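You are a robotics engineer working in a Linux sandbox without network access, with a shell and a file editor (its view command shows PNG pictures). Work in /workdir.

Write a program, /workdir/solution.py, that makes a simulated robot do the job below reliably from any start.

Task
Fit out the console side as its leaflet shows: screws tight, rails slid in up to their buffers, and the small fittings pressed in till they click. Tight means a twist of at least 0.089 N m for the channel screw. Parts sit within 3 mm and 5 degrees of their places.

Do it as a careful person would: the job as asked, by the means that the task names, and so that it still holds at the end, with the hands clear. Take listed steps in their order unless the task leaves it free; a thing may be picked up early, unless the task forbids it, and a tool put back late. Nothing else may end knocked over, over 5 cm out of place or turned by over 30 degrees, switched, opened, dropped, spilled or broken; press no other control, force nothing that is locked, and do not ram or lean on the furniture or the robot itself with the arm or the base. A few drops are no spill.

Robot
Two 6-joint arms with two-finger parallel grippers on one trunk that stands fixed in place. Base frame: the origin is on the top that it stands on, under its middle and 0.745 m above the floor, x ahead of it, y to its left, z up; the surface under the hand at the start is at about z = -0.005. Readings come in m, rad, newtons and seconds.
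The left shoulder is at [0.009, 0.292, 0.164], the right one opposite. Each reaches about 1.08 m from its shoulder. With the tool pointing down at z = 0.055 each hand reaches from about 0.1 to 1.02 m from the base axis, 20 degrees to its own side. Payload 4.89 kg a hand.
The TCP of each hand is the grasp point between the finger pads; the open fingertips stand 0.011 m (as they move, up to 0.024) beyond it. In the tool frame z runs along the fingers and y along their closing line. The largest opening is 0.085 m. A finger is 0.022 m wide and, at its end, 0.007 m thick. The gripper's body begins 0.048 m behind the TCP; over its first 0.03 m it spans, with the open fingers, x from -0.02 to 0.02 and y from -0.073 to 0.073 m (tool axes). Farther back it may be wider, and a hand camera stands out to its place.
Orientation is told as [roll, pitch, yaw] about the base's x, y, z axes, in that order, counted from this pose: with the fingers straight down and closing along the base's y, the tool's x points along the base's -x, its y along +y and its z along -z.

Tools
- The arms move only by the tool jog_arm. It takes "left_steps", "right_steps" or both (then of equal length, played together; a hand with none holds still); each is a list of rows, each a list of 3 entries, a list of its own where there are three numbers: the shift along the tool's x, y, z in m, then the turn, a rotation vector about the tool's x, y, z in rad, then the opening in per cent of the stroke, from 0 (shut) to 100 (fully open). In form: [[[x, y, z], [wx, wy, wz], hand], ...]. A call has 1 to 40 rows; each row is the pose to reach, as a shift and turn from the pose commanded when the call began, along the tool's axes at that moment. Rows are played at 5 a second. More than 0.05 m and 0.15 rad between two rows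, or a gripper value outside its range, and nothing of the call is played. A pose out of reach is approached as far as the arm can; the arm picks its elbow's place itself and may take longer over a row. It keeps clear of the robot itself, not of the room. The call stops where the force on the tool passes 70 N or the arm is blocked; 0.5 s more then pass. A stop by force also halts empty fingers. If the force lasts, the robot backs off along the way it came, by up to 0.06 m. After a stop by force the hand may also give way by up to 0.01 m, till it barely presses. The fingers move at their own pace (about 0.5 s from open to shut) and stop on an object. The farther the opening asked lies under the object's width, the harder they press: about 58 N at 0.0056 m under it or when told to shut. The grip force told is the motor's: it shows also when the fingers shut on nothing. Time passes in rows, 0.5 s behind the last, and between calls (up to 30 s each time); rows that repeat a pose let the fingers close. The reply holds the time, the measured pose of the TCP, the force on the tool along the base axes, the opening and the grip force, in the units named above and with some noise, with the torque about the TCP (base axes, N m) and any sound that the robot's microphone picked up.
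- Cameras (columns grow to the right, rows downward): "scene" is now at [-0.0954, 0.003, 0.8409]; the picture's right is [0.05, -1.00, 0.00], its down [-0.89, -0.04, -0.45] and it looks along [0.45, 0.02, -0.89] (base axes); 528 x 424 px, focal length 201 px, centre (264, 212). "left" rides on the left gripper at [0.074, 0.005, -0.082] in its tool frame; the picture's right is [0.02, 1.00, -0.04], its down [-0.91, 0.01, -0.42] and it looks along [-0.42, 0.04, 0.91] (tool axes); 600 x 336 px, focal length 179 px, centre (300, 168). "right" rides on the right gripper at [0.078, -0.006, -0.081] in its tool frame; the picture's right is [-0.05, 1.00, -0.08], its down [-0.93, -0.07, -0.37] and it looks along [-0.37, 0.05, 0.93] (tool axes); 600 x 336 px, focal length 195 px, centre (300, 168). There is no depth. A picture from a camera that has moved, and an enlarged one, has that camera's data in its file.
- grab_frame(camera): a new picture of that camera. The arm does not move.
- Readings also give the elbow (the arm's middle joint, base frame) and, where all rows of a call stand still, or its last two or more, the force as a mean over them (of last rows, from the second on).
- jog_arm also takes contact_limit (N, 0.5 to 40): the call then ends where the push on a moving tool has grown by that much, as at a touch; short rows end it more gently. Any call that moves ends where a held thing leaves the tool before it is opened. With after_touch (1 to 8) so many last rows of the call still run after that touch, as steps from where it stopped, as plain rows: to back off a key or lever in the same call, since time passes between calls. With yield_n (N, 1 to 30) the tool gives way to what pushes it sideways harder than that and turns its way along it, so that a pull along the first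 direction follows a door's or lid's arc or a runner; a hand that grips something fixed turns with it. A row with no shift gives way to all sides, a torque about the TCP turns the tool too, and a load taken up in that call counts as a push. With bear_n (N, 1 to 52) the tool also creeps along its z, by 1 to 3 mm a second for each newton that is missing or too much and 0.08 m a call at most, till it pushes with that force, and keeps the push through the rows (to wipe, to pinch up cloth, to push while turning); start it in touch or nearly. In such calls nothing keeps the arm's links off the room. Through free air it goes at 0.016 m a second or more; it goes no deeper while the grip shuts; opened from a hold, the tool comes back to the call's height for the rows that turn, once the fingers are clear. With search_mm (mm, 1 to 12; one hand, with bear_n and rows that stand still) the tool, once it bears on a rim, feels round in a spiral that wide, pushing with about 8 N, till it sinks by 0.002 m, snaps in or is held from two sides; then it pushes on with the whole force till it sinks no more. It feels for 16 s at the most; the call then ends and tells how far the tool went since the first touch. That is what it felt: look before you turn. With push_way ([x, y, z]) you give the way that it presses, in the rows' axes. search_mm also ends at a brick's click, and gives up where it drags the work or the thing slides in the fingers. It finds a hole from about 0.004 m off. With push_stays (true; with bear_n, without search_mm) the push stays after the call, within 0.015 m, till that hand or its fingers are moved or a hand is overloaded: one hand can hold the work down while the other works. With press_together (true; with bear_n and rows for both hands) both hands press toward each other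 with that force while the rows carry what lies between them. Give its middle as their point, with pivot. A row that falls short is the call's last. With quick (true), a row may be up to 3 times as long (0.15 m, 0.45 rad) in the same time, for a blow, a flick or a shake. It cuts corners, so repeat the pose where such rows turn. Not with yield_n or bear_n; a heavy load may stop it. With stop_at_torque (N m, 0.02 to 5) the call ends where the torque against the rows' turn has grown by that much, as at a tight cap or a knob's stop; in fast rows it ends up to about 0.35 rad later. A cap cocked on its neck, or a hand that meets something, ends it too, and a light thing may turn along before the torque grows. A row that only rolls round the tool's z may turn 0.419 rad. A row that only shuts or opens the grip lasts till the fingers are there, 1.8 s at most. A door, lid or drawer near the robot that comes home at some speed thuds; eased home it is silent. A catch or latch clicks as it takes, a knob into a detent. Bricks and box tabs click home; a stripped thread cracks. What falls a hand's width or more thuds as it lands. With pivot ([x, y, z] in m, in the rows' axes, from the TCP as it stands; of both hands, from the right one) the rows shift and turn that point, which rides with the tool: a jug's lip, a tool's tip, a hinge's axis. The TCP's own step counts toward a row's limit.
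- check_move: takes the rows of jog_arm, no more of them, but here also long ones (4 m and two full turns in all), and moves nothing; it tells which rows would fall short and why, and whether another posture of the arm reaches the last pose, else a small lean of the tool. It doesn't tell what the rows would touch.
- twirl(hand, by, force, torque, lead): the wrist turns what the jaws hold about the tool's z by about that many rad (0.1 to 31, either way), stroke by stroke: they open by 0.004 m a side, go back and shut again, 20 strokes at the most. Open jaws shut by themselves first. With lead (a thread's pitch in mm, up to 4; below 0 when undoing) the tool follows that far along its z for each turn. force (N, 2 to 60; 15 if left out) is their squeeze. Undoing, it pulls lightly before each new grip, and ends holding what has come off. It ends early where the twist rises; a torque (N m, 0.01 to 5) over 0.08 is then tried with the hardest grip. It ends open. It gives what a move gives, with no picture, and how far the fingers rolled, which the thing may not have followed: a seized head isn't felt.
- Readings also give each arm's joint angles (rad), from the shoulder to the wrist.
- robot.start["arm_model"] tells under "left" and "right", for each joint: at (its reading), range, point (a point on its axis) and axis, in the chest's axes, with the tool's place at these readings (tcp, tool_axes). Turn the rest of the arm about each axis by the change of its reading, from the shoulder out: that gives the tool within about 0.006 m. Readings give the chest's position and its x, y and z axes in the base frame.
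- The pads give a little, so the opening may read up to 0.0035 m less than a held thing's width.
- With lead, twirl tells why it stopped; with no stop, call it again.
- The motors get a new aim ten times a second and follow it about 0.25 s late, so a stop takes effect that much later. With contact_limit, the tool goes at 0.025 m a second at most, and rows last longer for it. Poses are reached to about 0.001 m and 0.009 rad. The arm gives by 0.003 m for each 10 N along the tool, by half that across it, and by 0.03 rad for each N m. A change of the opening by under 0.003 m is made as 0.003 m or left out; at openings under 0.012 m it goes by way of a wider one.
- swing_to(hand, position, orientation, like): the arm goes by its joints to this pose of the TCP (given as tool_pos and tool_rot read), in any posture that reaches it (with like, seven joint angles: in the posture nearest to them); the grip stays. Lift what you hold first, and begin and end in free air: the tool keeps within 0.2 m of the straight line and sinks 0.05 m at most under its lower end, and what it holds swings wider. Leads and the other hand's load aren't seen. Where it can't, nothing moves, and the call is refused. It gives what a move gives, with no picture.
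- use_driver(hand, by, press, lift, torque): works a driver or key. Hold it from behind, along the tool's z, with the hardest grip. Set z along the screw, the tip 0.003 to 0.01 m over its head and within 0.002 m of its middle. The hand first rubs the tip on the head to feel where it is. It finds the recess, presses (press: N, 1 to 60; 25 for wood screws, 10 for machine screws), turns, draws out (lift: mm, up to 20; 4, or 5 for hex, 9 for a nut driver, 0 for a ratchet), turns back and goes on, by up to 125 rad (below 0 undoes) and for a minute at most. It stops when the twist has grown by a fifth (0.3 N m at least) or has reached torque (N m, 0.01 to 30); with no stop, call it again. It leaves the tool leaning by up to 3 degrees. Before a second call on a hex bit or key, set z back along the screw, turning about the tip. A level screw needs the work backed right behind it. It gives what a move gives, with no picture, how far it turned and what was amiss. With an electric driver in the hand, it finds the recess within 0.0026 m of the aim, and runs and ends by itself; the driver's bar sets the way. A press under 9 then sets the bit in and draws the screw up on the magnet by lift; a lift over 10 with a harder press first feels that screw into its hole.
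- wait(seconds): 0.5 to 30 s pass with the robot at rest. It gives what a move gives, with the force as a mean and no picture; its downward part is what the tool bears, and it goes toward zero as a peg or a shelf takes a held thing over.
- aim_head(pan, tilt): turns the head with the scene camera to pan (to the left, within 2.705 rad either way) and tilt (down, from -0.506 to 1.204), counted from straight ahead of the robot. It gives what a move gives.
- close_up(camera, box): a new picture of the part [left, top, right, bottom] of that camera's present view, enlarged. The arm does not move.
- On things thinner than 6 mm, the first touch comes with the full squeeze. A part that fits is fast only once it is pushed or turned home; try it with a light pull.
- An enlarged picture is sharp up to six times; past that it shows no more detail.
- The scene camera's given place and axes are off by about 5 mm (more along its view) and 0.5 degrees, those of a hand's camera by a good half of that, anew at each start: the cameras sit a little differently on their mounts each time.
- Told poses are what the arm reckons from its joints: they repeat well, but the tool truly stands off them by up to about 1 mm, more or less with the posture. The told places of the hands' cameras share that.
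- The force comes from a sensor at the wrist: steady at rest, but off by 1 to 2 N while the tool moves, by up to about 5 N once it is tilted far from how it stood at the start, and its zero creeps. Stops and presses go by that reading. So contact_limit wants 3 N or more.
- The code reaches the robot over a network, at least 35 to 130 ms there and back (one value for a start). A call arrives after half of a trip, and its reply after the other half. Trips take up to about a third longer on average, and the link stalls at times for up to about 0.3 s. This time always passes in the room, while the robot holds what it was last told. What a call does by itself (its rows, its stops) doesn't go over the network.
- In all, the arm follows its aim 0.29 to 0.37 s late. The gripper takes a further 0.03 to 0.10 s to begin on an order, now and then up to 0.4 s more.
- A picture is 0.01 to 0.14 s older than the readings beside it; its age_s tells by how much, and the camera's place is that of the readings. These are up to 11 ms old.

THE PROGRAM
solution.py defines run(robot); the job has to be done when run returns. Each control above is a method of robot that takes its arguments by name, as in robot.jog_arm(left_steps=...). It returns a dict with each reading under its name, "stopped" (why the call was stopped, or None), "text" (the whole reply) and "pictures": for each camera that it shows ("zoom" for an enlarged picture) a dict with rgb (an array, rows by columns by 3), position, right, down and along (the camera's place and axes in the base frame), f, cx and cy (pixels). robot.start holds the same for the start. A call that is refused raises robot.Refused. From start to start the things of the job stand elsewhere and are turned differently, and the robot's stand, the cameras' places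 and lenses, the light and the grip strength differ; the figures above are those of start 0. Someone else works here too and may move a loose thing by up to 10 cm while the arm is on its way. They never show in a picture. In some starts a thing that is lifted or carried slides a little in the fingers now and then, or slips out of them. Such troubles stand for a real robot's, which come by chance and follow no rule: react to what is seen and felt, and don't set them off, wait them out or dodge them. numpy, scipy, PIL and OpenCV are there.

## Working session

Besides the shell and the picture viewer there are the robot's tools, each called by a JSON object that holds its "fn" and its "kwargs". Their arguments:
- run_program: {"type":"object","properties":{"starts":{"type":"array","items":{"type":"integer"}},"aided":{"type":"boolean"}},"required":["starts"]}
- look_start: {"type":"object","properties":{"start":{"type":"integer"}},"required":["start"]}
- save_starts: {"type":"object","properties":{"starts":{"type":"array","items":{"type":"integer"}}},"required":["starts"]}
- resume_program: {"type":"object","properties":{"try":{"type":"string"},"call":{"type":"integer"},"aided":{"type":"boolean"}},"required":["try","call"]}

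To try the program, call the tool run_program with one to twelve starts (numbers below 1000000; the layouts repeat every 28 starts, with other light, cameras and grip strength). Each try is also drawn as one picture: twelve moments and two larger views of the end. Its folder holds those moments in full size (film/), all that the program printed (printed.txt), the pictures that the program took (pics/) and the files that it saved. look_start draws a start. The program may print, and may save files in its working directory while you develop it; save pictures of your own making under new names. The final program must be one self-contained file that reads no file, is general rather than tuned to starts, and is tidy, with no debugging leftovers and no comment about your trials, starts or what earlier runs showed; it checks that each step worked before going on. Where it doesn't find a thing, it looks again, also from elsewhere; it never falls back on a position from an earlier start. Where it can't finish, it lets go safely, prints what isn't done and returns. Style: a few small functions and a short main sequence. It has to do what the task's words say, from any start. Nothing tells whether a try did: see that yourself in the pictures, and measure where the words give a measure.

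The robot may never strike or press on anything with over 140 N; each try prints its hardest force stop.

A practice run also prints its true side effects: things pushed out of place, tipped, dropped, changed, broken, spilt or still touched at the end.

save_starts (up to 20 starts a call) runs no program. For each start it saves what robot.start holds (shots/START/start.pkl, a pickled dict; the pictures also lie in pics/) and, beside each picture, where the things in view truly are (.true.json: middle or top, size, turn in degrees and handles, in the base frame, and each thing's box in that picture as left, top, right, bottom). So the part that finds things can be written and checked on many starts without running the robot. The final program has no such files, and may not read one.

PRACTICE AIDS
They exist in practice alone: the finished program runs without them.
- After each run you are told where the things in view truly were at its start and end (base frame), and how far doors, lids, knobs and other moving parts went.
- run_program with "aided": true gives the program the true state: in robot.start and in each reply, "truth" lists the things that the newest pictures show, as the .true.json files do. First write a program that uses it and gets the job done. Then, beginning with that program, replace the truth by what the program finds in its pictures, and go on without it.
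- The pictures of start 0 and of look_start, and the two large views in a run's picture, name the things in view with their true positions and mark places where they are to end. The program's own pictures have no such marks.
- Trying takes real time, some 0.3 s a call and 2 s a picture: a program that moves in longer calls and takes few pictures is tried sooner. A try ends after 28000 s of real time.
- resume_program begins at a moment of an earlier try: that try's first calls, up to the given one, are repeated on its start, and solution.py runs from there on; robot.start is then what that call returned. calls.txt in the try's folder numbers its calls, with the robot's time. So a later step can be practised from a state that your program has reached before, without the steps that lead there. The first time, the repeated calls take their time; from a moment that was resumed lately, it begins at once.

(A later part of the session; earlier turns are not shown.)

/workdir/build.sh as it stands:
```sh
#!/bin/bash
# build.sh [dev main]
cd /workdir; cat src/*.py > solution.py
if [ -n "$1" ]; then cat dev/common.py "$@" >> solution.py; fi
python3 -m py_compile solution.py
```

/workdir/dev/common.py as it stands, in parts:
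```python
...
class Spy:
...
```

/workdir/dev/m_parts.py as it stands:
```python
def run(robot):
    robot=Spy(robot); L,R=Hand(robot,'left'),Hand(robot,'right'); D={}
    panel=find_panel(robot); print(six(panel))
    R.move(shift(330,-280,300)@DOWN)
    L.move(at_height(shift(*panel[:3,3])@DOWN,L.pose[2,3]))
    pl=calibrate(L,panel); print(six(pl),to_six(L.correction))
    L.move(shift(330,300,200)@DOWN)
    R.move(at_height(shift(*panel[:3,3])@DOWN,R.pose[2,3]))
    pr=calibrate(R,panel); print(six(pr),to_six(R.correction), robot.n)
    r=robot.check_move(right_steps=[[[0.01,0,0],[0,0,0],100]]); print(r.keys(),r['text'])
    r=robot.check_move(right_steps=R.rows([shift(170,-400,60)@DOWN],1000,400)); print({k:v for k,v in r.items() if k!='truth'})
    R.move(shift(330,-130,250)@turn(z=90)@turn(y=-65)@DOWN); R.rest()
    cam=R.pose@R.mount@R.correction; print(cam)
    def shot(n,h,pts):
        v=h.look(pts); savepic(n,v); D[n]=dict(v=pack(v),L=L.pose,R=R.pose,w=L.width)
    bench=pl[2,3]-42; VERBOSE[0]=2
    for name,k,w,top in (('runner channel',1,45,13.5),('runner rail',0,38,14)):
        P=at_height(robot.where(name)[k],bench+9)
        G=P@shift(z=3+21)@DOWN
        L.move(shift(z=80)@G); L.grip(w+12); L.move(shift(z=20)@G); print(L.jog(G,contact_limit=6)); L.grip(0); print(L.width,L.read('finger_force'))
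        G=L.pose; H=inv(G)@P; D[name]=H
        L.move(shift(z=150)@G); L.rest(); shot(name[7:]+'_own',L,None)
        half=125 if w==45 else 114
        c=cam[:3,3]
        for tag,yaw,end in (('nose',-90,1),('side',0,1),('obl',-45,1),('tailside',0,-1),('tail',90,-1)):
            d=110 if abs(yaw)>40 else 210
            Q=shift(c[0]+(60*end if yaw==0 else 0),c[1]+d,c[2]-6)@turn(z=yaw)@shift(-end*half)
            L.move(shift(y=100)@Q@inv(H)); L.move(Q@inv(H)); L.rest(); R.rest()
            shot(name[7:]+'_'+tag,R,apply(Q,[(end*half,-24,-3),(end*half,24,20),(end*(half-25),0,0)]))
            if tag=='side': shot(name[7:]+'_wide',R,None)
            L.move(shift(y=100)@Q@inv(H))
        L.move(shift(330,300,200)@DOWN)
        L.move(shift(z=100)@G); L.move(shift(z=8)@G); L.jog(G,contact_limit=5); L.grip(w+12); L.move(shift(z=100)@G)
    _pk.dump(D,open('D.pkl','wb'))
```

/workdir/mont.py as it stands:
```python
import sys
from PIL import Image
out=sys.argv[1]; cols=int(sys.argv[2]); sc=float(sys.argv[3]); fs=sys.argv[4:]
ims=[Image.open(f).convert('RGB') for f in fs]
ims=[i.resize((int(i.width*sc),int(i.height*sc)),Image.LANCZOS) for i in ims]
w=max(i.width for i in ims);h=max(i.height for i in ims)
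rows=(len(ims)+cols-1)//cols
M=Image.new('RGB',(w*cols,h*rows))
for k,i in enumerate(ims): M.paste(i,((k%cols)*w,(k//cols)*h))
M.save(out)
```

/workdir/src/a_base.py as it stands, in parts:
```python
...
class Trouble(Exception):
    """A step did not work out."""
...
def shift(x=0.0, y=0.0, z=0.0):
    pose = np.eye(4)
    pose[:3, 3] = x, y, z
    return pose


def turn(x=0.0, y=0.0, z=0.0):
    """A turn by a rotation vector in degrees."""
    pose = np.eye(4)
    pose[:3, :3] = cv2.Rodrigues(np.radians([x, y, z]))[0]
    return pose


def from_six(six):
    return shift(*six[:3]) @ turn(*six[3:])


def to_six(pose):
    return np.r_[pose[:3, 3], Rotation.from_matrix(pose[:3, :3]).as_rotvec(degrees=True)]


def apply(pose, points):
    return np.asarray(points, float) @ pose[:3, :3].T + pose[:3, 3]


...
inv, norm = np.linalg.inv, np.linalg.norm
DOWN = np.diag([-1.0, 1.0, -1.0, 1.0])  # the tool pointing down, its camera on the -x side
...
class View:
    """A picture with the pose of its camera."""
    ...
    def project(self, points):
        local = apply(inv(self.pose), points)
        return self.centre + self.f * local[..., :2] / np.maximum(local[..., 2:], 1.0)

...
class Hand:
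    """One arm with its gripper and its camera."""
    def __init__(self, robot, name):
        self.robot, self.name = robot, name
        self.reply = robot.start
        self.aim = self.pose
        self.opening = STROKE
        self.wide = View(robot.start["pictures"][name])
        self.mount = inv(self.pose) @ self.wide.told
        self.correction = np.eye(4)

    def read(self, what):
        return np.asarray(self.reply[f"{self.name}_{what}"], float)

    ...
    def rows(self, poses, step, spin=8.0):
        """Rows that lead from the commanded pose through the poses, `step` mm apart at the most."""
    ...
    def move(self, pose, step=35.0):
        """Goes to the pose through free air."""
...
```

```bash
cd /workdir; head -2 runs/009*/reach.txt; tail -27 runs/009*/reach.txt | sed "s/hand would fall short//; s/the arm would meet the robot's body/BODY/"
```

```text
left -20 30 -135 left hand would fall short: row 1, 2, 3, 4, 5, 6, 7, 8, 9, 10, 11, 12, 13, 14, 15, 16, 17, 18, 19, 20, 21 (row 1: joint 6 at its end (1 is at the shoulder); short by 0.006 m and 0.052 rad; no clear posture reaches the last pose from here; it does with the tool turned by [0.367, 0.367, 0.0] rad about the base axes)
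left -20 30 -90 left hand would fall short: row 10, 11, 12, 13, 14, 15, 16, 17, 18, 19, 20, 21 (row 10: the arm would meet the robot's body; short by 0.008 m and 0.0 rad; no clear posture reaches the last pose from here)
right (197, -363, 45) 0 right : row 2 (row 2: BODY; short by 0.092 m and 0.0 rad; no clear posture reaches the last pose from here; it does with the tool turned by [-0.367, 0.367, 0.0] rad about the base axes)
right (197, -363, 45) 90 right : row 2 (row 2: BODY; short by 0.071 m and 0.0 rad; no clear posture reaches the last pose from here; it does with the tool turned by [-0.367, 0.367, 0.0] rad about the base axes)
right (197, -363, 45) -90 right : row 2 (row 2: BODY; short by 0.071 m and 0.0 rad; no clear posture reaches the last pose from here; it does with the tool turned by [0.0, 0.524, 0.0] rad about the base axes)
right (200, -283, 45) 0 right : row 2 (row 2: BODY; short by 0.036 m and 0.0 rad; no clear posture reaches the last pose from here; it does with the tool turned by [-0.262, 0.0, 0.0] rad about the base axes)
right (200, -283, 45) 90 right : row 2 (row 2: BODY; short by 0.03 m and 0.0 rad; no clear posture reaches the last pose from here; it does with the tool turned by [-0.262, 0.0, 0.0] rad about the base axes)
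right (200, -283, 45) -90 right : row 2 (row 2: BODY; short by 0.03 m and 0.0 rad; no clear posture reaches the last pose from here; it does with the tool turned by [0.0, 0.262, 0.0] rad about the base axes)
right (241, -339, 220) 0 every row is in reach
right (241, -339, 220) 90 every row is in reach
right (241, -339, 220) -90 every row is in reach
right (289, -345, 45) 0 every row is in reach
right (289, -345, 45) 90 every row is in reach
right (289, -345, 45) -90 every row is in reach
left (220, 390, 28) 0 left : row 2 (row 2: BODY; short by 0.095 m and 0.0 rad; no clear posture reaches the last pose from here; it does with the tool turned by [-0.367, 0.367, 0.0] rad about the base axes)
left (220, 390, 28) 90 left : row 2 (row 2: BODY; short by 0.08 m and 0.0 rad; no clear posture reaches the last pose from here; it does with the tool turned by [-0.367, 0.367, 0.0] rad about the base axes)
left (220, 390, 28) -90 left : row 2 (row 2: BODY; short by 0.08 m and 0.0 rad; no clear posture reaches the last pose from here; it does with the tool turned by [0.0, 0.524, 0.0] rad about the base axes)
left (220, 300, 28) 0 left : row 2 (row 2: BODY; short by 0.039 m and 0.0 rad; no clear posture reaches the last pose from here; it does with the tool turned by [0.192, 0.192, 0.0] rad about the base axes)
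left (220, 300, 28) 90 left : row 2 (row 2: BODY; short by 0.039 m and 0.0 rad; no clear posture reaches the last pose from here; it does with the tool turned by [0.0, 0.262, 0.0] rad about the base axes)
left (220, 300, 28) -90 left : row 2 (row 2: BODY; short by 0.039 m and 0.0 rad; no clear posture reaches the last pose from here; it does with the tool turned by [0.0, 0.262, 0.0] rad about the base axes)
left (197, -363, 45) 0 left : row 2 (row 2: the arm would meet the other arm; short by 0.233 m and 0.0 rad; no clear posture reaches the last pose from here)
left (197, -363, 45) 90 left : row 2 (row 2: the arm would meet the other arm; short by 0.233 m and 0.0 rad; no clear posture reaches the last pose from here; it does with the tool turned by [-0.192, 0.192, 0.0] rad about the base axes)
left (197, -363, 45) -90 left : row 2 (row 2: the arm would meet the other arm; short by 0.233 m and 0.0 rad; no clear posture reaches the last pose from here; it does with the tool turned by [-0.192, 0.192, 0.0] rad about the base axes)
left (288, -520, 45) 0 left : row 1, 2 (row 1: the arm would meet the other arm; short by 0.076 m and 0.0 rad; no clear posture reaches the last pose from here; it does with the tool turned by [-0.524, 0.0, 0.0] rad about the base axes)
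left (288, -520, 45) 90 left : row 1, 2 (row 1: the arm would meet the other arm; short by 0.076 m and 0.175 rad; no clear posture reaches the last pose from here; it does with the tool turned by [-0.524, 0.0, 0.0] rad about the base axes)
left (288, -520, 45) -90 left : row 1, 2 (row 1: the arm would meet the other arm; short by 0.076 m and 0.175 rad; no clear posture reaches the last pose from here; it does with the tool turned by [-0.524, 0.0, 0.0] rad about the base axes)
right (220, 390, 28) 0 right : row 2 (row 2: the arm would meet the other arm; short by 0.129 m and 0.0 rad; no clear posture reaches the last pose from here; it does with the tool turned by [0.0, 0.262, 0.0] rad about the base axes)
right (220, 390, 28) 90 right : row 2 (row 2: the arm would meet the other arm; short by 0.009 m and 0.0 rad; no clear posture reaches the last pose from here; it does with the tool turned by [0.0, 0.262, 0.0] rad about the base axes)
right (220, 390, 28) -90 right : row 2 (row 2: the arm would meet the other arm; short by 0.009 m and 0.0 rad; no clear posture reaches the last pose from here; it does with the tool turned by [0.0, 0.262, 0.0] rad about the base axes)
```

```bash
cd /workdir
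sed -i 's/VERBOSE\[0\]=2/VERBOSE[0]=1/; /check_move/d; s/G=P@shift(z=3+21)@DOWN/G=P@shift(x=75*(w==45),z=3+21)@turn(z=180)@DOWN@turn(z=180)/' dev/m_parts.py
python3 - <<'EOF'
s=open('dev/m_parts.py').read()
s=s.replace("            L.move(shift(y=100)@Q@inv(H)); L.move(Q@inv(H))","            if 'every' not in robot.check_move(left_steps=L.rows([shift(y=100)@Q@inv(H),Q@inv(H)],100,30))['text']: print('skip',tag); continue\n            L.move(shift(y=100)@Q@inv(H)); L.move(Q@inv(H))")
s=s.replace("G=P@shift(x=75*(w==45),z=3+21)@turn(z=180)@DOWN@turn(z=180)","G=P@shift(x=75*(w==45),z=3+21)@DOWN")
open('dev/m_parts.py','w').write(s)
EOF
./build.sh dev/m_parts.py
```

```text
(no output)
```

{"fn": "run_program", "kwargs": {"starts": [0], "aided": true}}

```text
start 0: the program crashed; ended at 102 s after 84 calls; force stops 0; side effects: sp channel1 is still touched; picture: runs/010_start0/film.png
truly, at the start (base frame, m): runner channel middle [0.22, 0.39, 0.007], turned -83.0 degrees; runner rail middle [0.395, 0.377, 0.017], turned -75.0 degrees; runner channel middle [0.287, 0.389, 0.007], turned -85.0 degrees; runner rail middle [0.462, 0.373, 0.017], turned -77.0 degrees; runner buffer middle [0.293, -0.17, 0.021], turned -91.0 degrees; release catch middle [0.336, -0.221, 0.016], turned -91.0 degrees; panel clip middle [0.291, -0.28, 0.016], turned -1.0 degrees; runner buffer middle [0.292, -0.21, 0.021], turned -90.0 degrees; release catch middle [0.334, -0.311, 0.016], turned -91.0 degrees; panel clip middle [0.289, -0.345, 0.016], turned -1.0 degrees; channel screw middle [0.245, -0.189, 0.013], turned -91.0 degrees; channel screw middle [0.244, -0.239, 0.013], turned -91.0 degrees; channel screw middle [0.242, -0.289, 0.013], turned -91.0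 degrees; channel screw middle [0.241, -0.339, 0.013], turned -91.0 degrees; fluted dowel middle [0.202, -0.163, 0.014], turned -91.0 degrees; fluted dowel middle [0.201, -0.203, 0.014], turned -91.0 degrees
truly, at the end (base frame, m): runner channel middle [0.22, 0.39, 0.007], turned -83.0 degrees; runner rail middle [0.395, 0.377, 0.017], turned -75.0 degrees; runner channel middle [0.25, -0.04, 0.213], turned -45.0 degrees; runner rail middle [0.462, 0.373, 0.017], turned -77.0 degrees; panel clip middle [0.291, -0.28, 0.016], turned -1.0 degrees; panel clip middle [0.289, -0.345, 0.016], turned -1.0 degrees; electric cross screwdriver middle [0.456, -0.266, 0.154], turned -121.0 degrees; console side middle [0.322, 0.049, 0.028], turned -91.0 degrees; tool block middle [0.479, -0.229, 0.03], turned -121.0 degrees; console side leaflet middle [0.601, 0.111, 0.127], turned -99.0 degrees
truly, parts that move: electric cross screwdriver shaft turns from 0 (shut) to 360 (open) degrees: 0.1 at the start, 0.1 to 0.1 on the way, 0.1 at the end
[321.81  44.96  37.     0.     0.   -91.18]
[321.45  49.31  36.13   0.     0.   -91.22] [-0.36  0.43  0.83 -0.04 -0.18 -0.14]
[321.59  49.5   36.47   0.     0.   -91.22] [-1.45  0.97 -3.01  0.15  0.15 -0.34] 54
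[[  -1.      0.07   -0.05  336.94]
 [  -0.05    0.06    1.   -238.74]
 [   0.07    1.     -0.06  214.34]
 [   0.      0.      0.      1.  ]]
None
44.6 57.9
 #82 l [304.1 -89.4 232.5 134.8] e [ 1.4  4.9 -0.3  0.3 -0.2  0.2] F [ 8.8 22.2  0.9] w 44.6  
 #83 l [303.2 -91.9 232.7 135.2] e [ 0.3  2.5 -0.5  0.4 -0.1 -0.2] F [11.5 30.8  2.7] w 44.6  
 #84 l [302.7 -92.9 232.3 134.7] e [-0.1  1.4 -0.1  0.4 -0.2  0.3] F [13.6 34.7  3.2] w 44.6  
Traceback (most recent call last):
  File "solution.py", line 358, in run
    L.move(shift(y=100)@Q@inv(H)); L.move(Q@inv(H)); L.rest(); R.rest()
                                   ~~~~~~^^^^^^^^^^
  File "solution.py", line 160, in move
    raise Trouble(f"the {self.name} arm does not get to its aim")
<run_path>.Trouble: the left arm does not get to its aim
```

```bash
cd /workdir; python3 - <<'EOF'
s=open('src/a_base.py').read()
s=s.replace("""            self.aim = self.pose
        raise Trouble(f"the {self.name} arm does not get to its aim")""","""            self.aim = self.pose
            if norm(self.read("contact_force")) > 14:
                break
        raise Trouble(f"the {self.name} arm does not get to its aim")""")
open('src/a_base.py','w').write(s)
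s=open('dev/m_parts.py').read()
s=s.replace("d=110 if abs(yaw)>40 else 210","d=150 if abs(yaw)>40 else 210").replace("c[2]-6","c[2]-6-12*(tag=='obl')")
open('dev/m_parts.py','w').write(s)
EOF
./build.sh dev/m_parts.py
```

```text
(no output)
```

{"fn": "run_program", "kwargs": {"starts": [0], "aided": true}}

```text
start 0: the program crashed; ended at 124 s after 103 calls; force stops 0; side effects: none; picture: runs/011_start0/film.png
truly, at the start (base frame, m): runner channel middle [0.22, 0.39, 0.007], turned -83.0 degrees; runner rail middle [0.395, 0.377, 0.017], turned -75.0 degrees; runner channel middle [0.287, 0.389, 0.007], turned -85.0 degrees; runner rail middle [0.462, 0.373, 0.017], turned -77.0 degrees; runner buffer middle [0.293, -0.17, 0.021], turned -91.0 degrees; release catch middle [0.336, -0.221, 0.016], turned -91.0 degrees; panel clip middle [0.291, -0.28, 0.016], turned -1.0 degrees; runner buffer middle [0.292, -0.21, 0.021], turned -90.0 degrees; release catch middle [0.334, -0.311, 0.016], turned -91.0 degrees; panel clip middle [0.289, -0.345, 0.016], turned -1.0 degrees; channel screw middle [0.245, -0.189, 0.013], turned -91.0 degrees; channel screw middle [0.244, -0.239, 0.013], turned -91.0 degrees; channel screw middle [0.242, -0.289, 0.013], turned -91.0 degrees; channel screw middle [0.241, -0.339, 0.013], turned -91.0 degrees; fluted dowel middle [0.202, -0.163, 0.014], turned -91.0 degrees; fluted dowel middle [0.201, -0.203, 0.014], turned -91.0 degrees
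truly, at the end (base frame, m): runner channel middle [0.219, 0.39, 0.007], turned -83.0 degrees; runner rail middle [0.395, 0.377, 0.017], turned -75.0 degrees; runner channel middle [0.282, 0.34, 0.016], turned -50.0 degrees; runner rail middle [0.462, 0.373, 0.017], turned -77.0 degrees; panel clip middle [0.291, -0.28, 0.016], turned -1.0 degrees; panel clip middle [0.289, -0.345, 0.016], turned -1.0 degrees; electric cross screwdriver middle [0.456, -0.266, 0.154], turned -121.0 degrees; cross screwdriver middle [0.5, -0.194, 0.096], turned -121.0 degrees; tool block middle [0.479, -0.229, 0.03], turned -121.0 degrees; console side middle [0.322, 0.049, 0.028], turned -91.0 degrees; console side leaflet middle [0.601, 0.111, 0.127], turned -99.0 degrees
truly, parts that move: electric cross screwdriver shaft turns from 0 (shut) to 360 (open) degrees: 0.1 at the start, 0.1 to 0.1 on the way, 0.1 at the end
[321.81  44.96  37.     0.     0.   -91.18]
[321.47  49.45  36.28   0.     0.   -91.14] [-0.28  0.41  0.66 -0.05 -0.15 -0.22]
[321.49  49.52  36.34   0.     0.   -91.31] [-1.48  0.67 -3.02  0.07  0.16 -0.27] 54
[[  -1.      0.07   -0.06  337.42]
 [  -0.05    0.06    1.   -238.93]
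 [   0.07    1.     -0.06  214.54]
 [   0.      0.      0.      1.  ]]
None
44.6 57.2
 #101 l [ 332.3  298.4  200.6 -176.3] e [-2.3 -1.6 -0.6  0.5 -0.2 -3.7] F [ 9.6 -8.8 -1.1] w 51.8  the left upper arm leant on something, up to 11 N
 #102 l [ 330.1  300.3  200.5 -179.3] e [-0.1  0.3 -0.5  0.1 -0.1 -0.7] F [ 12.2 -10.9  -1.2] w 54.4  the left upper arm leant on something, up to 13 N
 #103 l [315.  307.8 175.2 147.5] e [ -8.4  21.1 -47.6   0.    0.8 -52.4] F [ 0.8  1.4 -0.1] w 0.0  the left upper arm leant on something, up to 19 N | heard: thud | stopped in row 4 (left hand): the held thing left the tool; the commanded pose is now the measured one
Traceback (most recent call last):
  File "solution.py", line 365, in run
    L.move(shift(z=100)@G); L.move(shift(z=8)@G); L.jog(G,contact_limit=5); L.grip(w+12); L.move(shift(z=100)@G)
    ~~~~~~^^^^^^^^^^^^^^^^
  File "solution.py", line 154, in move
    raise Trouble(f"the {self.name} arm was {self.reply['stopped']}")
<run_path>.Trouble: the left arm was stopped in row 4 (left hand): the held thing left the tool; the commanded pose is now the measured one
```

```bash
cd /workdir/runs/011*; ls *.png; python3 ../../mont.py /tmp/m.png 3 1 $(ls channel_*.png rail_*.png | grep -v wide)
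```

```text
channel_nose.png
channel_obl.png
channel_own.png
channel_side.png
channel_tail.png
channel_tailside.png
channel_wide.png
film.pngls: cannot access 'rail_*.png': No such file or directory
```

View /tmp/m.png

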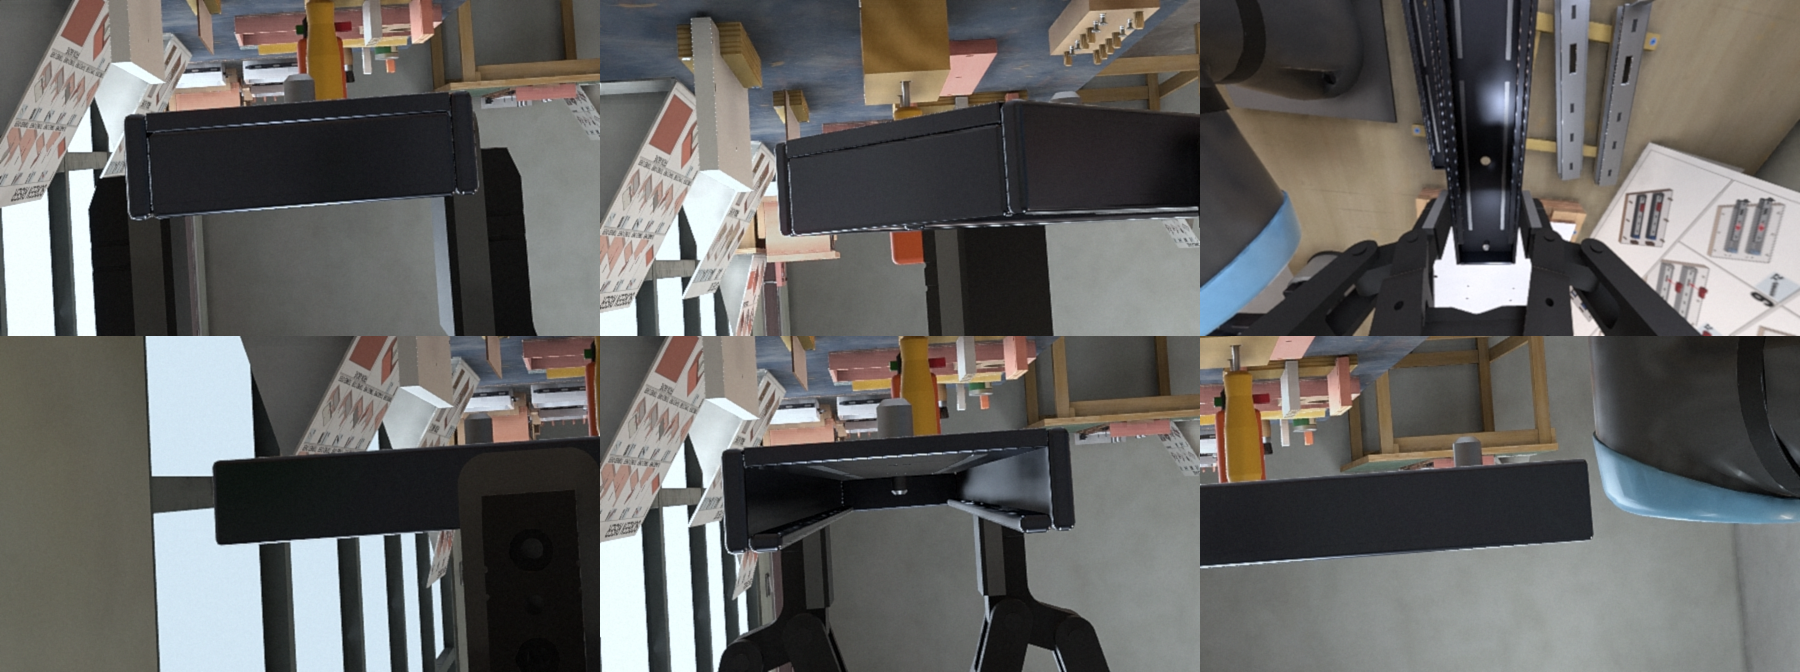

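```bash
cd /workdir; python3 - <<'EOF'
s=open('dev/m_parts.py').read()
s=s.replace("        L.move(shift(330,300,200)@DOWN)\n        L.move(shift(z=100)@G)","        L.move(shift(380,150,250)@turn(z=-20)@inv(H)); L.move(shift(380,150,250)@turn(z=-90)@inv(H))\n        L.move(shift(z=100)@G)")
s=s.replace("(('runner channel',1,45,13.5),('runner rail',0,38,14))","(('runner rail',0,38,14),('runner channel',1,45,13.5))")
s=s.replace("            L.move(shift(y=100)@Q@inv(H))\n","            L.move(shift(y=100)@Q@inv(H)); _pk.dump(D,open('D.pkl','wb'))\n")
open('dev/m_parts.py','w').write(s)
EOF
./build.sh dev/m_parts.py
```

```text
(no output)
```

{"fn": "run_program", "kwargs": {"starts": [0], "aided": true}}

```text
start 0: the program ran to its end; ended at 194 s after 159 calls; force stops 0; side effects: none; picture: runs/012_start0/film.png
truly, at the start (base frame, m): runner channel middle [0.22, 0.39, 0.007], turned -83.0 degrees; runner rail middle [0.395, 0.377, 0.017], turned -75.0 degrees; runner channel middle [0.287, 0.389, 0.007], turned -85.0 degrees; runner rail middle [0.462, 0.373, 0.017], turned -77.0 degrees; runner buffer middle [0.293, -0.17, 0.021], turned -91.0 degrees; release catch middle [0.336, -0.221, 0.016], turned -91.0 degrees; panel clip middle [0.291, -0.28, 0.016], turned -1.0 degrees; runner buffer middle [0.292, -0.21, 0.021], turned -90.0 degrees; release catch middle [0.334, -0.311, 0.016], turned -91.0 degrees; panel clip middle [0.289, -0.345, 0.016], turned -1.0 degrees; channel screw middle [0.245, -0.189, 0.013], turned -91.0 degrees; channel screw middle [0.244, -0.239, 0.013], turned -91.0 degrees; channel screw middle [0.242, -0.289, 0.013], turned -91.0 degrees; channel screw middle [0.241, -0.339, 0.013], turned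 -91.0 degrees; fluted dowel middle [0.202, -0.163, 0.014], turned -91.0 degrees; fluted dowel middle [0.201, -0.203, 0.014], turned -91.0 degrees
truly, at the end (base frame, m): runner channel middle [0.22, 0.39, 0.007], turned -83.0 degrees; runner rail middle [0.394, 0.377, 0.017], turned -75.0 degrees; runner channel middle [0.287, 0.389, 0.007], turned -85.0 degrees; runner rail middle [0.462, 0.373, 0.017], turned -77.0 degrees; panel clip middle [0.291, -0.28, 0.016], turned -1.0 degrees; panel clip middle [0.289, -0.345, 0.016], turned -1.0 degrees; electric cross screwdriver middle [0.456, -0.266, 0.154], turned -121.0 degrees; cross screwdriver middle [0.5, -0.194, 0.096], turned -121.0 degrees; tool block middle [0.479, -0.229, 0.03], turned -121.0 degrees; console side middle [0.322, 0.049, 0.028], turned -91.0 degrees; console side leaflet middle [0.601, 0.111, 0.127], turned -99.0 degrees; cross screwdriver middle [0.317, 0.758, 0.096], turned -91.0 degrees
truly, parts that move: electric cross screwdriver shaft turns from 0 (shut) to 360 (open) degrees: 0.1 at the start, 0.1 to 0.1 on the way, 0.1 at the end
[321.81  44.96  37.     0.     0.   -91.18]
[321.46  49.4   36.46   0.     0.   -91.21] [-0.2   0.63  0.53 -0.02 -0.19 -0.16]
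[321.63  49.55  36.29   0.     0.   -91.26] [-1.48  0.84 -2.8   0.12  0.16 -0.31] 54
[[  -1.      0.06   -0.05  337.19]
 [  -0.05    0.07    1.   -239.03]
 [   0.07    1.     -0.06  214.57]
 [   0.      0.      0.      1.  ]]
None
37.400000000000006 57.9
 #66 l [337.2 124.1 231.5  90.4] e [-0.9  0.4  1.1  0.3 -0.  -0.4] F [ 1.4  1.1 -1.1] w 37.4  
None
44.6 57.4
```

```bash
cd /workdir/runs/012*; python3 ../../mont.py /tmp/m.png 3 1 $(ls rail_*.png | grep -v wide)
```

```text
(no output)
```

View /tmp/m.png

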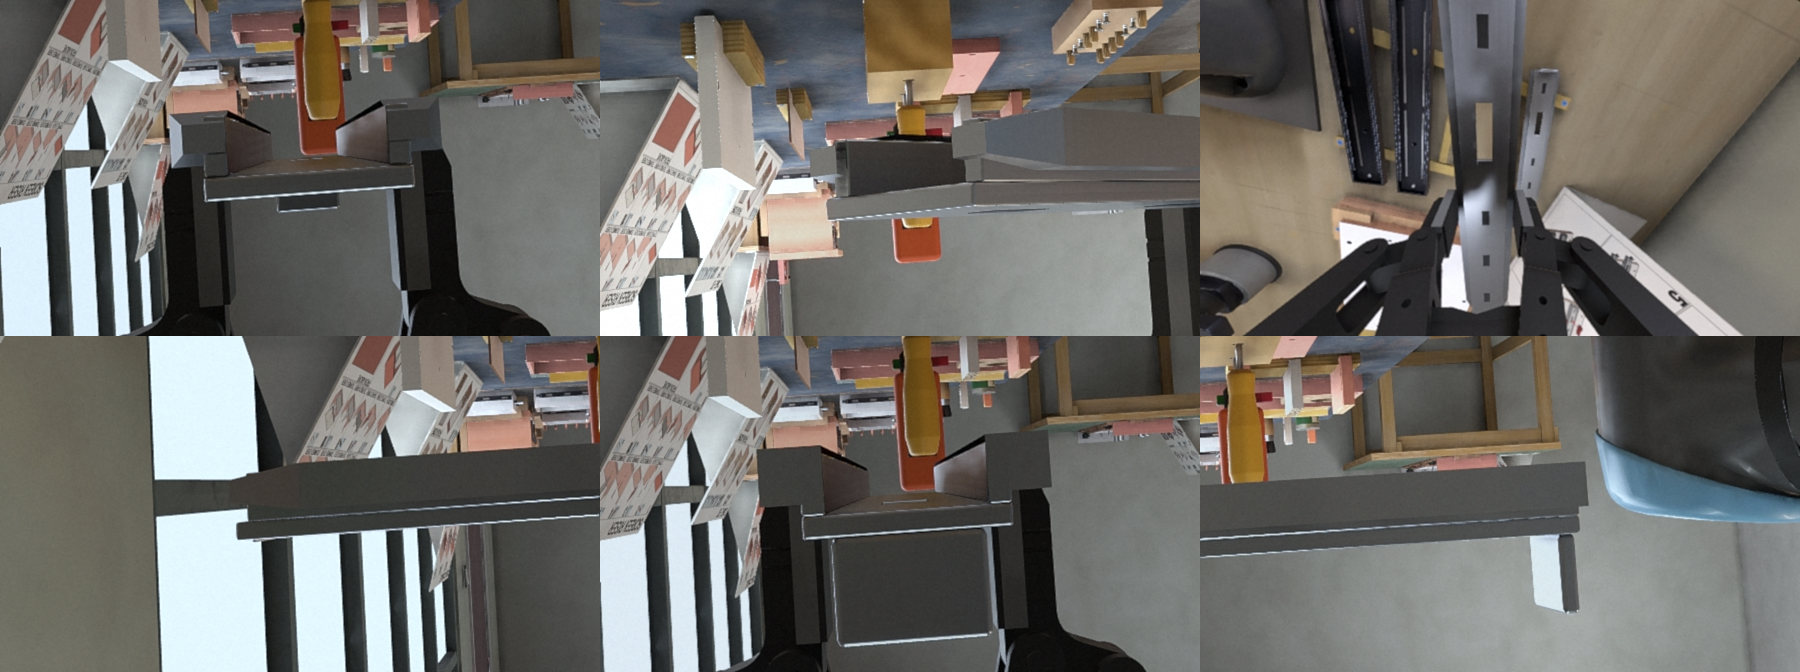

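```bash
cd /workdir
cat > dev/off.py <<'EOF'
import glob,json,pickle,sys,time
_src=''.join(open(f).read() for f in sorted(glob.glob('/workdir/src/*.py')))
open('/tmp/all_src.py','w').write(_src)
exec(compile(_src,'/tmp/all_src.py','exec'))
from PIL import Image
np.set_printoptions(precision=2,suppress=True,linewidth=200)
def six(p): return np.r_[p[:3,3],Rotation.from_matrix(p[:3,:3]).as_euler('xyz',degrees=True)]
def loadpic(f,corr=np.eye(4)):
    p=json.load(open(f[:-4]+'.json'));p['rgb']=np.array(Image.open(f).convert('RGB'));return View(p,corr)
def unpack(d):
    v=View.__new__(View);v.__dict__.update(d);v.rgb=v.rgb.astype(np.float32);return v
def ortho(v,P,xr,yr,s,gamma=1,grid=10):
    xs=np.arange(xr[0],xr[1],1/s);ys=np.arange(yr[1],yr[0],-1/s)
    X,Y=np.meshgrid(xs,ys);px=v.project(apply(P,np.dstack([X,Y,0*X]))).astype(np.float32)
    im=cv2.remap(v.rgb,px,None,cv2.INTER_CUBIC);im=(255*(np.clip(im,0,255)/255)**gamma).astype(np.uint8)
    if grid:
        for x in range(int(np.ceil(xr[0]/grid))*grid,int(xr[1]),grid):
            c=int(round((x-xr[0])*s));im[::4,min(c,im.shape[1]-1)]=(0,255,0);cv2.putText(im,str(x),(c+1,10),0,.33,(255,255,0))
        for y in range(int(np.ceil(yr[0]/grid))*grid,int(yr[1]),grid):
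            r=min(int(round((yr[1]-y)*s)),im.shape[0]-1);im[r,::4]=(0,255,0);cv2.putText(im,str(y),(1,r-1),0,.33,(255,255,0))
    return im
def tile(ims,cols,out='/tmp/m.png'):
    h=max(i.shape[0] for i in ims);w=max(i.shape[1] for i in ims);M=np.zeros((h*((len(ims)+cols-1)//cols),w*cols,3),np.uint8)
    for k,i in enumerate(ims): M[k//cols*h:k//cols*h+i.shape[0],k%cols*w:k%cols*w+i.shape[1]]=i if i.ndim==3 else i[...,None]
    Image.fromarray(M).save(out)
EOF
cat > /tmp/t.py <<'EOF'
exec(open('/workdir/dev/off.py').read())
C=from_six([-0.2,.55,.6,-.04,-.18,-.16])
fs=sorted(glob.glob('runs/003_start0/pics/*_left.png'))
V=[loadpic(f,C) for f in fs]; b=36.4-42+9
rail=shift(395,377,b+12.5)@turn(z=-75); ch=shift(220,390,b+2.5)@turn(z=-83)
tile([ortho(V[1],rail,(-130,130),(-28,28),6),ortho(V[3],rail,(-130,130),(-28,28),6),ortho(V[4],rail,(-130,130),(-28,28),6),ortho(V[2],ch,(-130,130),(-28,28),6,.6)],1)
EOF
python3 /tmp/t.py
```

```text
(no output)
```

View /tmp/m.png

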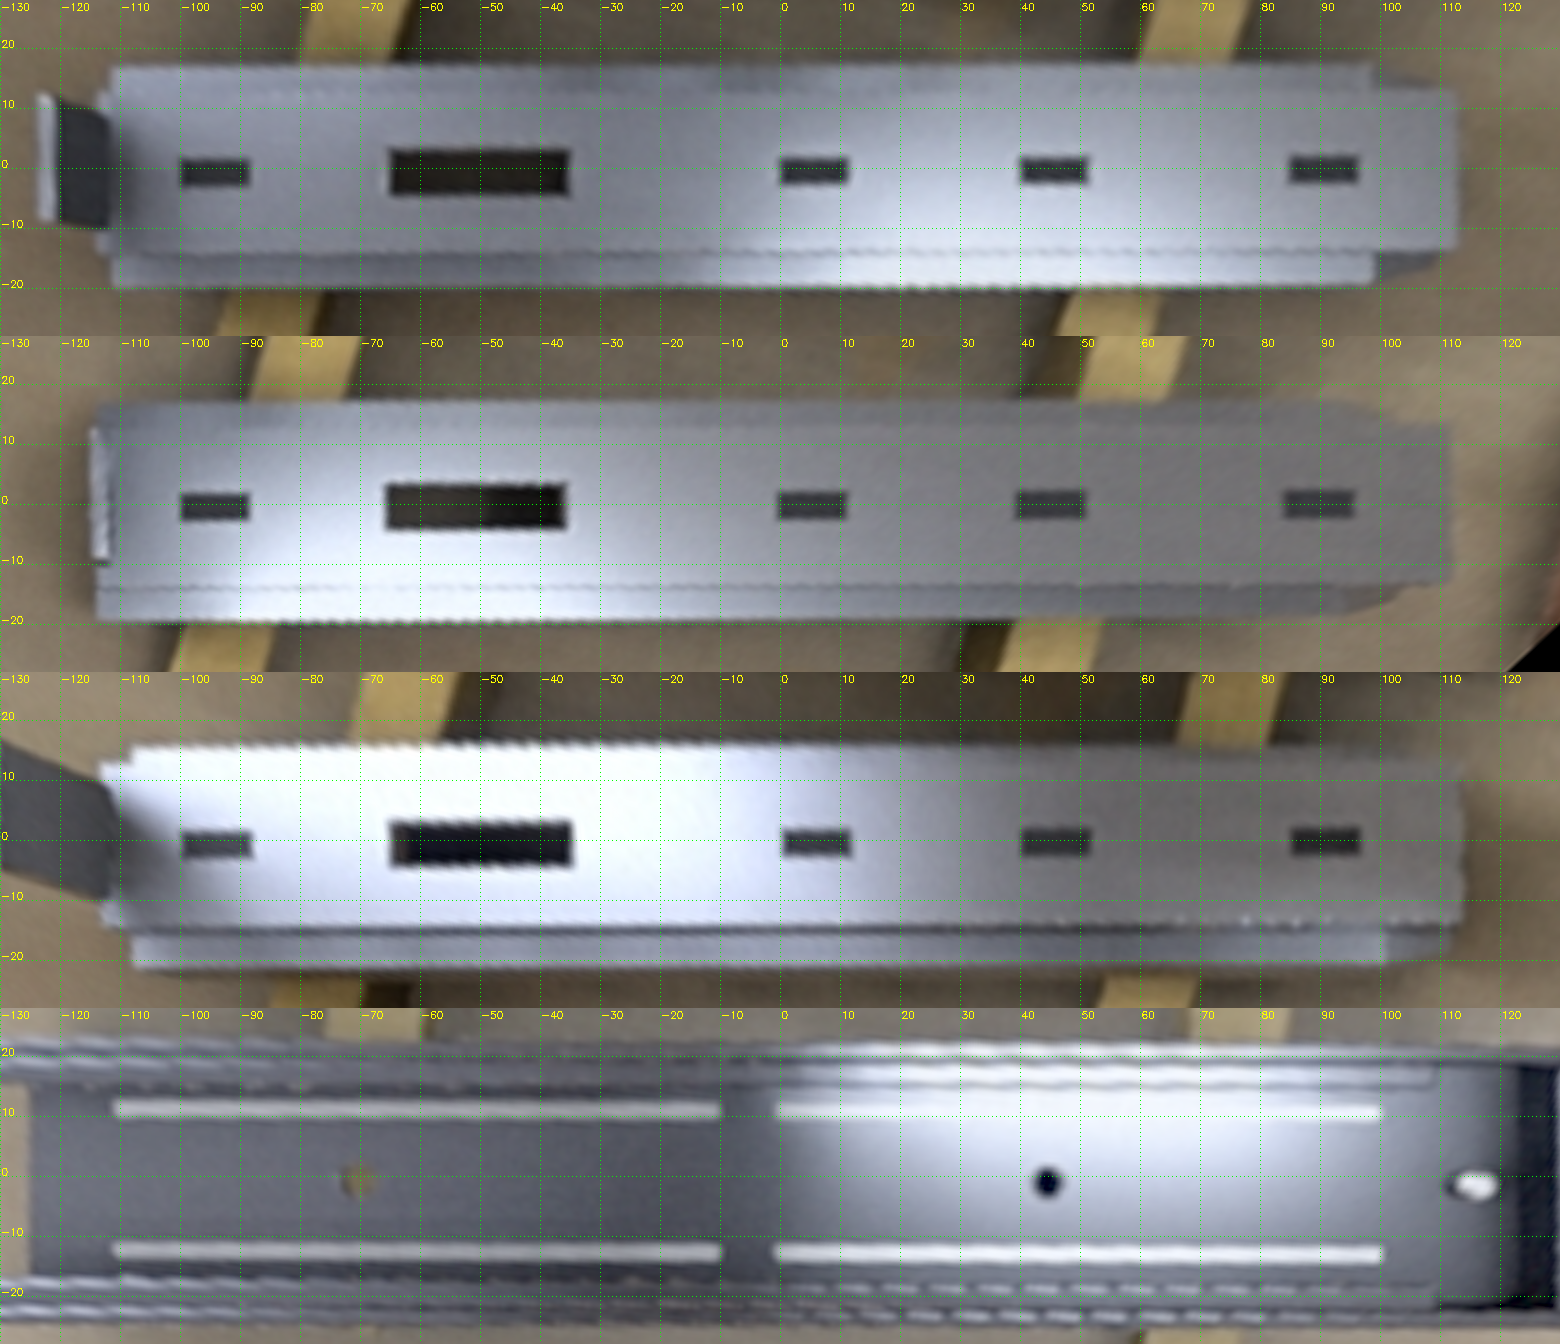

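```bash
cd /workdir
cat > /tmp/t.py <<'EOF'
exec(open('/workdir/dev/off.py').read())
for i in range(20):
    T={}
    for c in ('scene','left','right'):
        for x in json.load(open(f'shots/{i}/pics/000_{c}.true.json'))['things']:
            x.pop('box',None); T[json.dumps(x)]=x
    f=lambda n:' '.join('(%d,%d|%d%s)'%(x['centre'][0]*1e3,x['centre'][1]*1e3,x['yaw'],' T%d %s'%(x['tilt'],x['foot_top_z']) if x['tilt'] else '') for x in T.values() if x['name']==n)
    print(i,'C',f('runner channel'),'R',f('runner rail'),'catch',f('release catch'),'drv',f('electric cross screwdriver'))
EOF
python3 /tmp/t.py
```

```text
0 C (220,390|-83) (287,389|-85) R (395,377|-75) (462,373|-77) catch (336,-221|-91) (334,-311|-91) drv 
1 C (182,400|-87) (274,405|-94) R (348,404|-99) (426,404|-85) catch (321,-199|-91) (319,-289|-91) drv (509,-270|-129)
2 C (212,383|-90) (276,390|-92) R (359,390|-90) (432,368|-86) catch (335,-216|-90) (336,-306|-90) drv 
3 C (189,327|-95) (279,323|-88) R (343,335|-87) (453,368|-102) catch (359,-269|-87) (364,-359|-87) drv (554,-296|-95)
4 C (186,399|-81) (256,406|-85) R (324,408|-81) (398,459|-62 T4 [-0.009, 0.033]) catch (327,-193|-87) (332,-283|-87) drv (441,-323|-72)
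5 C (234,343|-95) (344,316|-95) R (427,362|-87) (492,300|-96) catch (304,-266|-98) (291,-356|-98) drv (420,-401|-109)
6 C (221,362|-98) (318,347|-97) R (394,359|-89) (466,355|-89) catch (327,-242|-94) (321,-332|-94) drv (517,-276|-88)
7 C (131,214|-76) (222,248|-73) R (311,271|-68) (376,282|-75) catch (423,-326|-76) (445,-413|-76) drv 
8 C (200,369|-86) (290,381|-84) R (366,391|-86) (462,416|-90) catch (404,-216|-84) (413,-305|-84) drv (495,-336|-99)
9 C (241,362|-86) (319,356|-93) R (397,344|-91) (482,330|-109) catch (307,-250|-97) (297,-339|-97) drv (501,-309|-69)
10 C (223,373|-102) (328,355|-95) R (395,355|-90) (503,328|-95 T18 [-0.001, 0.035]) catch (312,-239|-96) (303,-329|-96) drv (453,-353|-117)
11 C (180,397|-97) (272,410|-84) R (350,411|-79) (442,391|-97) catch (320,-196|-90) (320,-286|-90) drv (520,-228|-106)
12 C (61,210|-83) (140,232|-84) R (224,241|-79) (294,264|-79) catch (326,-349|-77) (346,-436|-77) drv 
13 C (190,402|-100) (279,400|-89) R (361,406|-83) (448,381|-103) catch (317,-200|-92) (315,-290|-92) drv (532,-249|-107)
14 C (222,368|-106) (324,379|-99) R (415,408|-83) (471,423|-82) catch (397,-218|-87) (401,-308|-87) drv (557,-291|-97)
15 C (135,233|-65) (217,260|-71) R (304,280|-83) (386,286|-86) catch (390,-322|-79) (407,-410|-79) drv (572,-343|-115)
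16 C (174,233|-77) (251,244|-78) R (362,282|-82) (426,256|-83) catch (384,-350|-84) (394,-439|-84) drv (502,-426|-101)
17 C (196,392|-87) (275,398|-90) R (341,396|-88) (422,396|-80) catch (324,-204|-89) (325,-294|-89) drv 
18 C (182,403|-93) (274,406|-88) R (342,399|-84) (423,405|-95) catch (345,-192|-88) (348,-282|-88) drv 
19 C (209,388|-94) (291,388|-100) R (364,377|-94) (424,383|-91) catch (307,-207|-93) (303,-297|-93) drv (492,-270|-74)
```

```bash
cd /workdir
cat > dev/m_reach.py <<'EOF'
def run(robot):
    robot=Spy(robot); L,R=Hand(robot,'left'),Hand(robot,'right')
    R.move(shift(330,-300,300)@DOWN); L.move(shift(400,250,260)@DOWN)
    def row(h,p,op=60):
        r=to_six(inv(h.aim)@p); return [(r[:3]/1000).tolist(),np.radians(r[3:]).tolist(),op]
    def ok(h,G):
        pre=G.copy(); pre[:3,3]=(380,200,120)
        t=robot.check_move(**{h.name+'_steps':[row(h,p) for p in (pre,shift(z=70)@G,G)]})['text']
        return '#' if 'every' in t else 'o' if 'other arm' in t else 'j' if 'joint' in t else '.'
    CH=((220,390,-83),(182,403,-93),(256,406,-85),(189,327,-95),(131,214,-76),(61,210,-83),(135,233,-65))
    for x,y,yaw in CH:
        P=shift(x,y,4)@turn(z=yaw)
        for side in (0,180):
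            print(x,y,side,'  '.join('%d:'%off+''.join(ok(L,P@shift(off,0,7)@turn(y=lean)@turn(z=side)@shift(z=21)@DOWN) for lean in (-45,-30,-15,0,15,30,45)) for off in (-70,-35,0,35,70,100)))
    for park in (shift(520,480,520)@DOWN, shift(600,420,750)@turn(y=-60)@DOWN):
        L.move(park); print(L.read('joint angles'))
        for x,y,yaw in CH:
            P=shift(x,y,4)@turn(z=yaw)
            print(x,y,'  '.join('%d:'%off+''.join(ok(R,P@shift(off,0,7)@turn(y=lean)@turn(z=side)@shift(z=21)@DOWN) for side in (0,180) for lean in (0,15)) for off in (-35,0,35,70)))
EOF
./build.sh dev/m_reach.py
```

```text
(no output)
```

{"fn": "run_program", "kwargs": {"starts": [0], "aided": true}}

```text
start 0: the program ran to its end; ended at 68 s after 816 calls; force stops 0; side effects: none; picture: runs/013_start0/film.png
truly, at the start (base frame, m): runner channel middle [0.22, 0.39, 0.007], turned -83.0 degrees; runner rail middle [0.395, 0.377, 0.017], turned -75.0 degrees; runner channel middle [0.287, 0.389, 0.007], turned -85.0 degrees; runner rail middle [0.462, 0.373, 0.017], turned -77.0 degrees; runner buffer middle [0.293, -0.17, 0.021], turned -91.0 degrees; release catch middle [0.336, -0.221, 0.016], turned -91.0 degrees; panel clip middle [0.291, -0.28, 0.016], turned -1.0 degrees; runner buffer middle [0.292, -0.21, 0.021], turned -90.0 degrees; release catch middle [0.334, -0.311, 0.016], turned -91.0 degrees; panel clip middle [0.289, -0.345, 0.016], turned -1.0 degrees; channel screw middle [0.245, -0.189, 0.013], turned -91.0 degrees; channel screw middle [0.244, -0.239, 0.013], turned -91.0 degrees; channel screw middle [0.242, -0.289, 0.013], turned -91.0 degrees; channel screw middle [0.241, -0.339, 0.013], turned -91.0 degrees;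 fluted dowel middle [0.202, -0.163, 0.014], turned -91.0 degrees; fluted dowel middle [0.201, -0.203, 0.014], turned -91.0 degrees
truly, at the end (base frame, m): runner channel middle [0.22, 0.39, 0.007], turned -83.0 degrees; runner rail middle [0.395, 0.377, 0.017], turned -75.0 degrees; runner channel middle [0.287, 0.389, 0.007], turned -85.0 degrees; runner rail middle [0.462, 0.373, 0.017], turned -77.0 degrees; runner buffer middle [0.293, -0.17, 0.021], turned -91.0 degrees; release catch middle [0.336, -0.221, 0.016], turned -91.0 degrees; panel clip middle [0.291, -0.28, 0.016], turned -1.0 degrees; runner buffer middle [0.292, -0.21, 0.021], turned -90.0 degrees; release catch middle [0.334, -0.311, 0.016], turned -91.0 degrees; panel clip middle [0.289, -0.345, 0.016], turned -1.0 degrees; fluted dowel middle [0.202, -0.163, 0.014], turned -91.0 degrees; fluted dowel middle [0.201, -0.203, 0.014], turned -91.0 degrees; fluted dowel middle [0.2, -0.243, 0.014], turned -91.0 degrees; fluted dowel middle [0.2, -0.283, 0.014], turned -91.0 degrees; fluted dowel middle [0.199, -0.323, 0.014], turned -91.0 degrees; fluted dowel middle [0.198, -0.363, 0.014], turned -91.0 degrees
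220 390 0 -70:.......  -35:.......  0:......#  35:.....##  70:.....##  100:....###
220 390 180 -70:.......  -35:.......  0:......#  35:.....##  70:.....##  100:....###
182 403 0 -70:.......  -35:.......  0:.......  35:.......  70:......#  100:.....##
182 403 180 -70:.......  -35:.......  0:.......  35:.......  70:......#  100:.....##
256 406 0 -70:.......  -35:.......  0:......#  35:.....##  70:....###  100:....###
256 406 180 -70:.......  -35:.......  0:......#  35:.....##  70:....###  100:....###
189 327 0 -70:.......  -35:.......  0:.....##  35:.....##  70:....###  100:....###
189 327 180 -70:.......  -35:.......  0:.....##  35:.....##  70:....###  100:....###
131 214 0 -70:.....##  -35:....###  0:....###  35:...####  70:...####  100:...####
131 214 180 -70:.....##  -35:....###  0:....###  35:...####  70:...####  100:...####
61 210 0 -70:.....##  -35:....###  0:....###  35:...####  70:...####  100:...###.
61 210 180 -70:.....##  -35:....###  0:....###  35:...####  70:...####  100:...###.
135 233 0 -70:.....##  -35:....###  0:....###  35:....###  70:...####  100:...####
135 233 180 -70:.....##  -35:....###  0:....###  35:....###  70:...####  100:...####
[-0.42 -0.02  0.    1.13  1.11  1.57 -0.42]
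220 390 -35:oooo  0:oooo  35:oooo  70:oooo
182 403 -35:oooo  0:oooo  35:oooo  70:oooo
256 406 -35:oooo  0:oooo  35:oooo  70:oooo
189 327 -35:oooo  0:oooo  35:oooo  70:oooo
131 214 -35:oooo  0:oooo  35:ooo#  70:o###
61 210 -35:oooo  0:oooo  35:ooo#  70:ooo#
135 233 -35:oooo  0:oooo  35:oooo  70:ooo#
[-0.41 -0.2   0.    1.22  2.02  1.22 -0.22]
220 390 -35:oooo  0:oooo  35:oooo  70:oooo
182 403 -35:oooo  0:oooo  35:oooo  70:oooo
256 406 -35:#o#o  0:o#o#  35:#o#o  70:oooo
189 327 -35:oooo  0:oooo  35:oooo  70:oooo
131 214 -35:oooo  0:oooo  35:ooo#  70:o###
61 210 -35:oooo  0:oooo  35:oooo  70:ooo#
135 233 -35:oooo  0:oooo  35:oooo  70:ooo#
```

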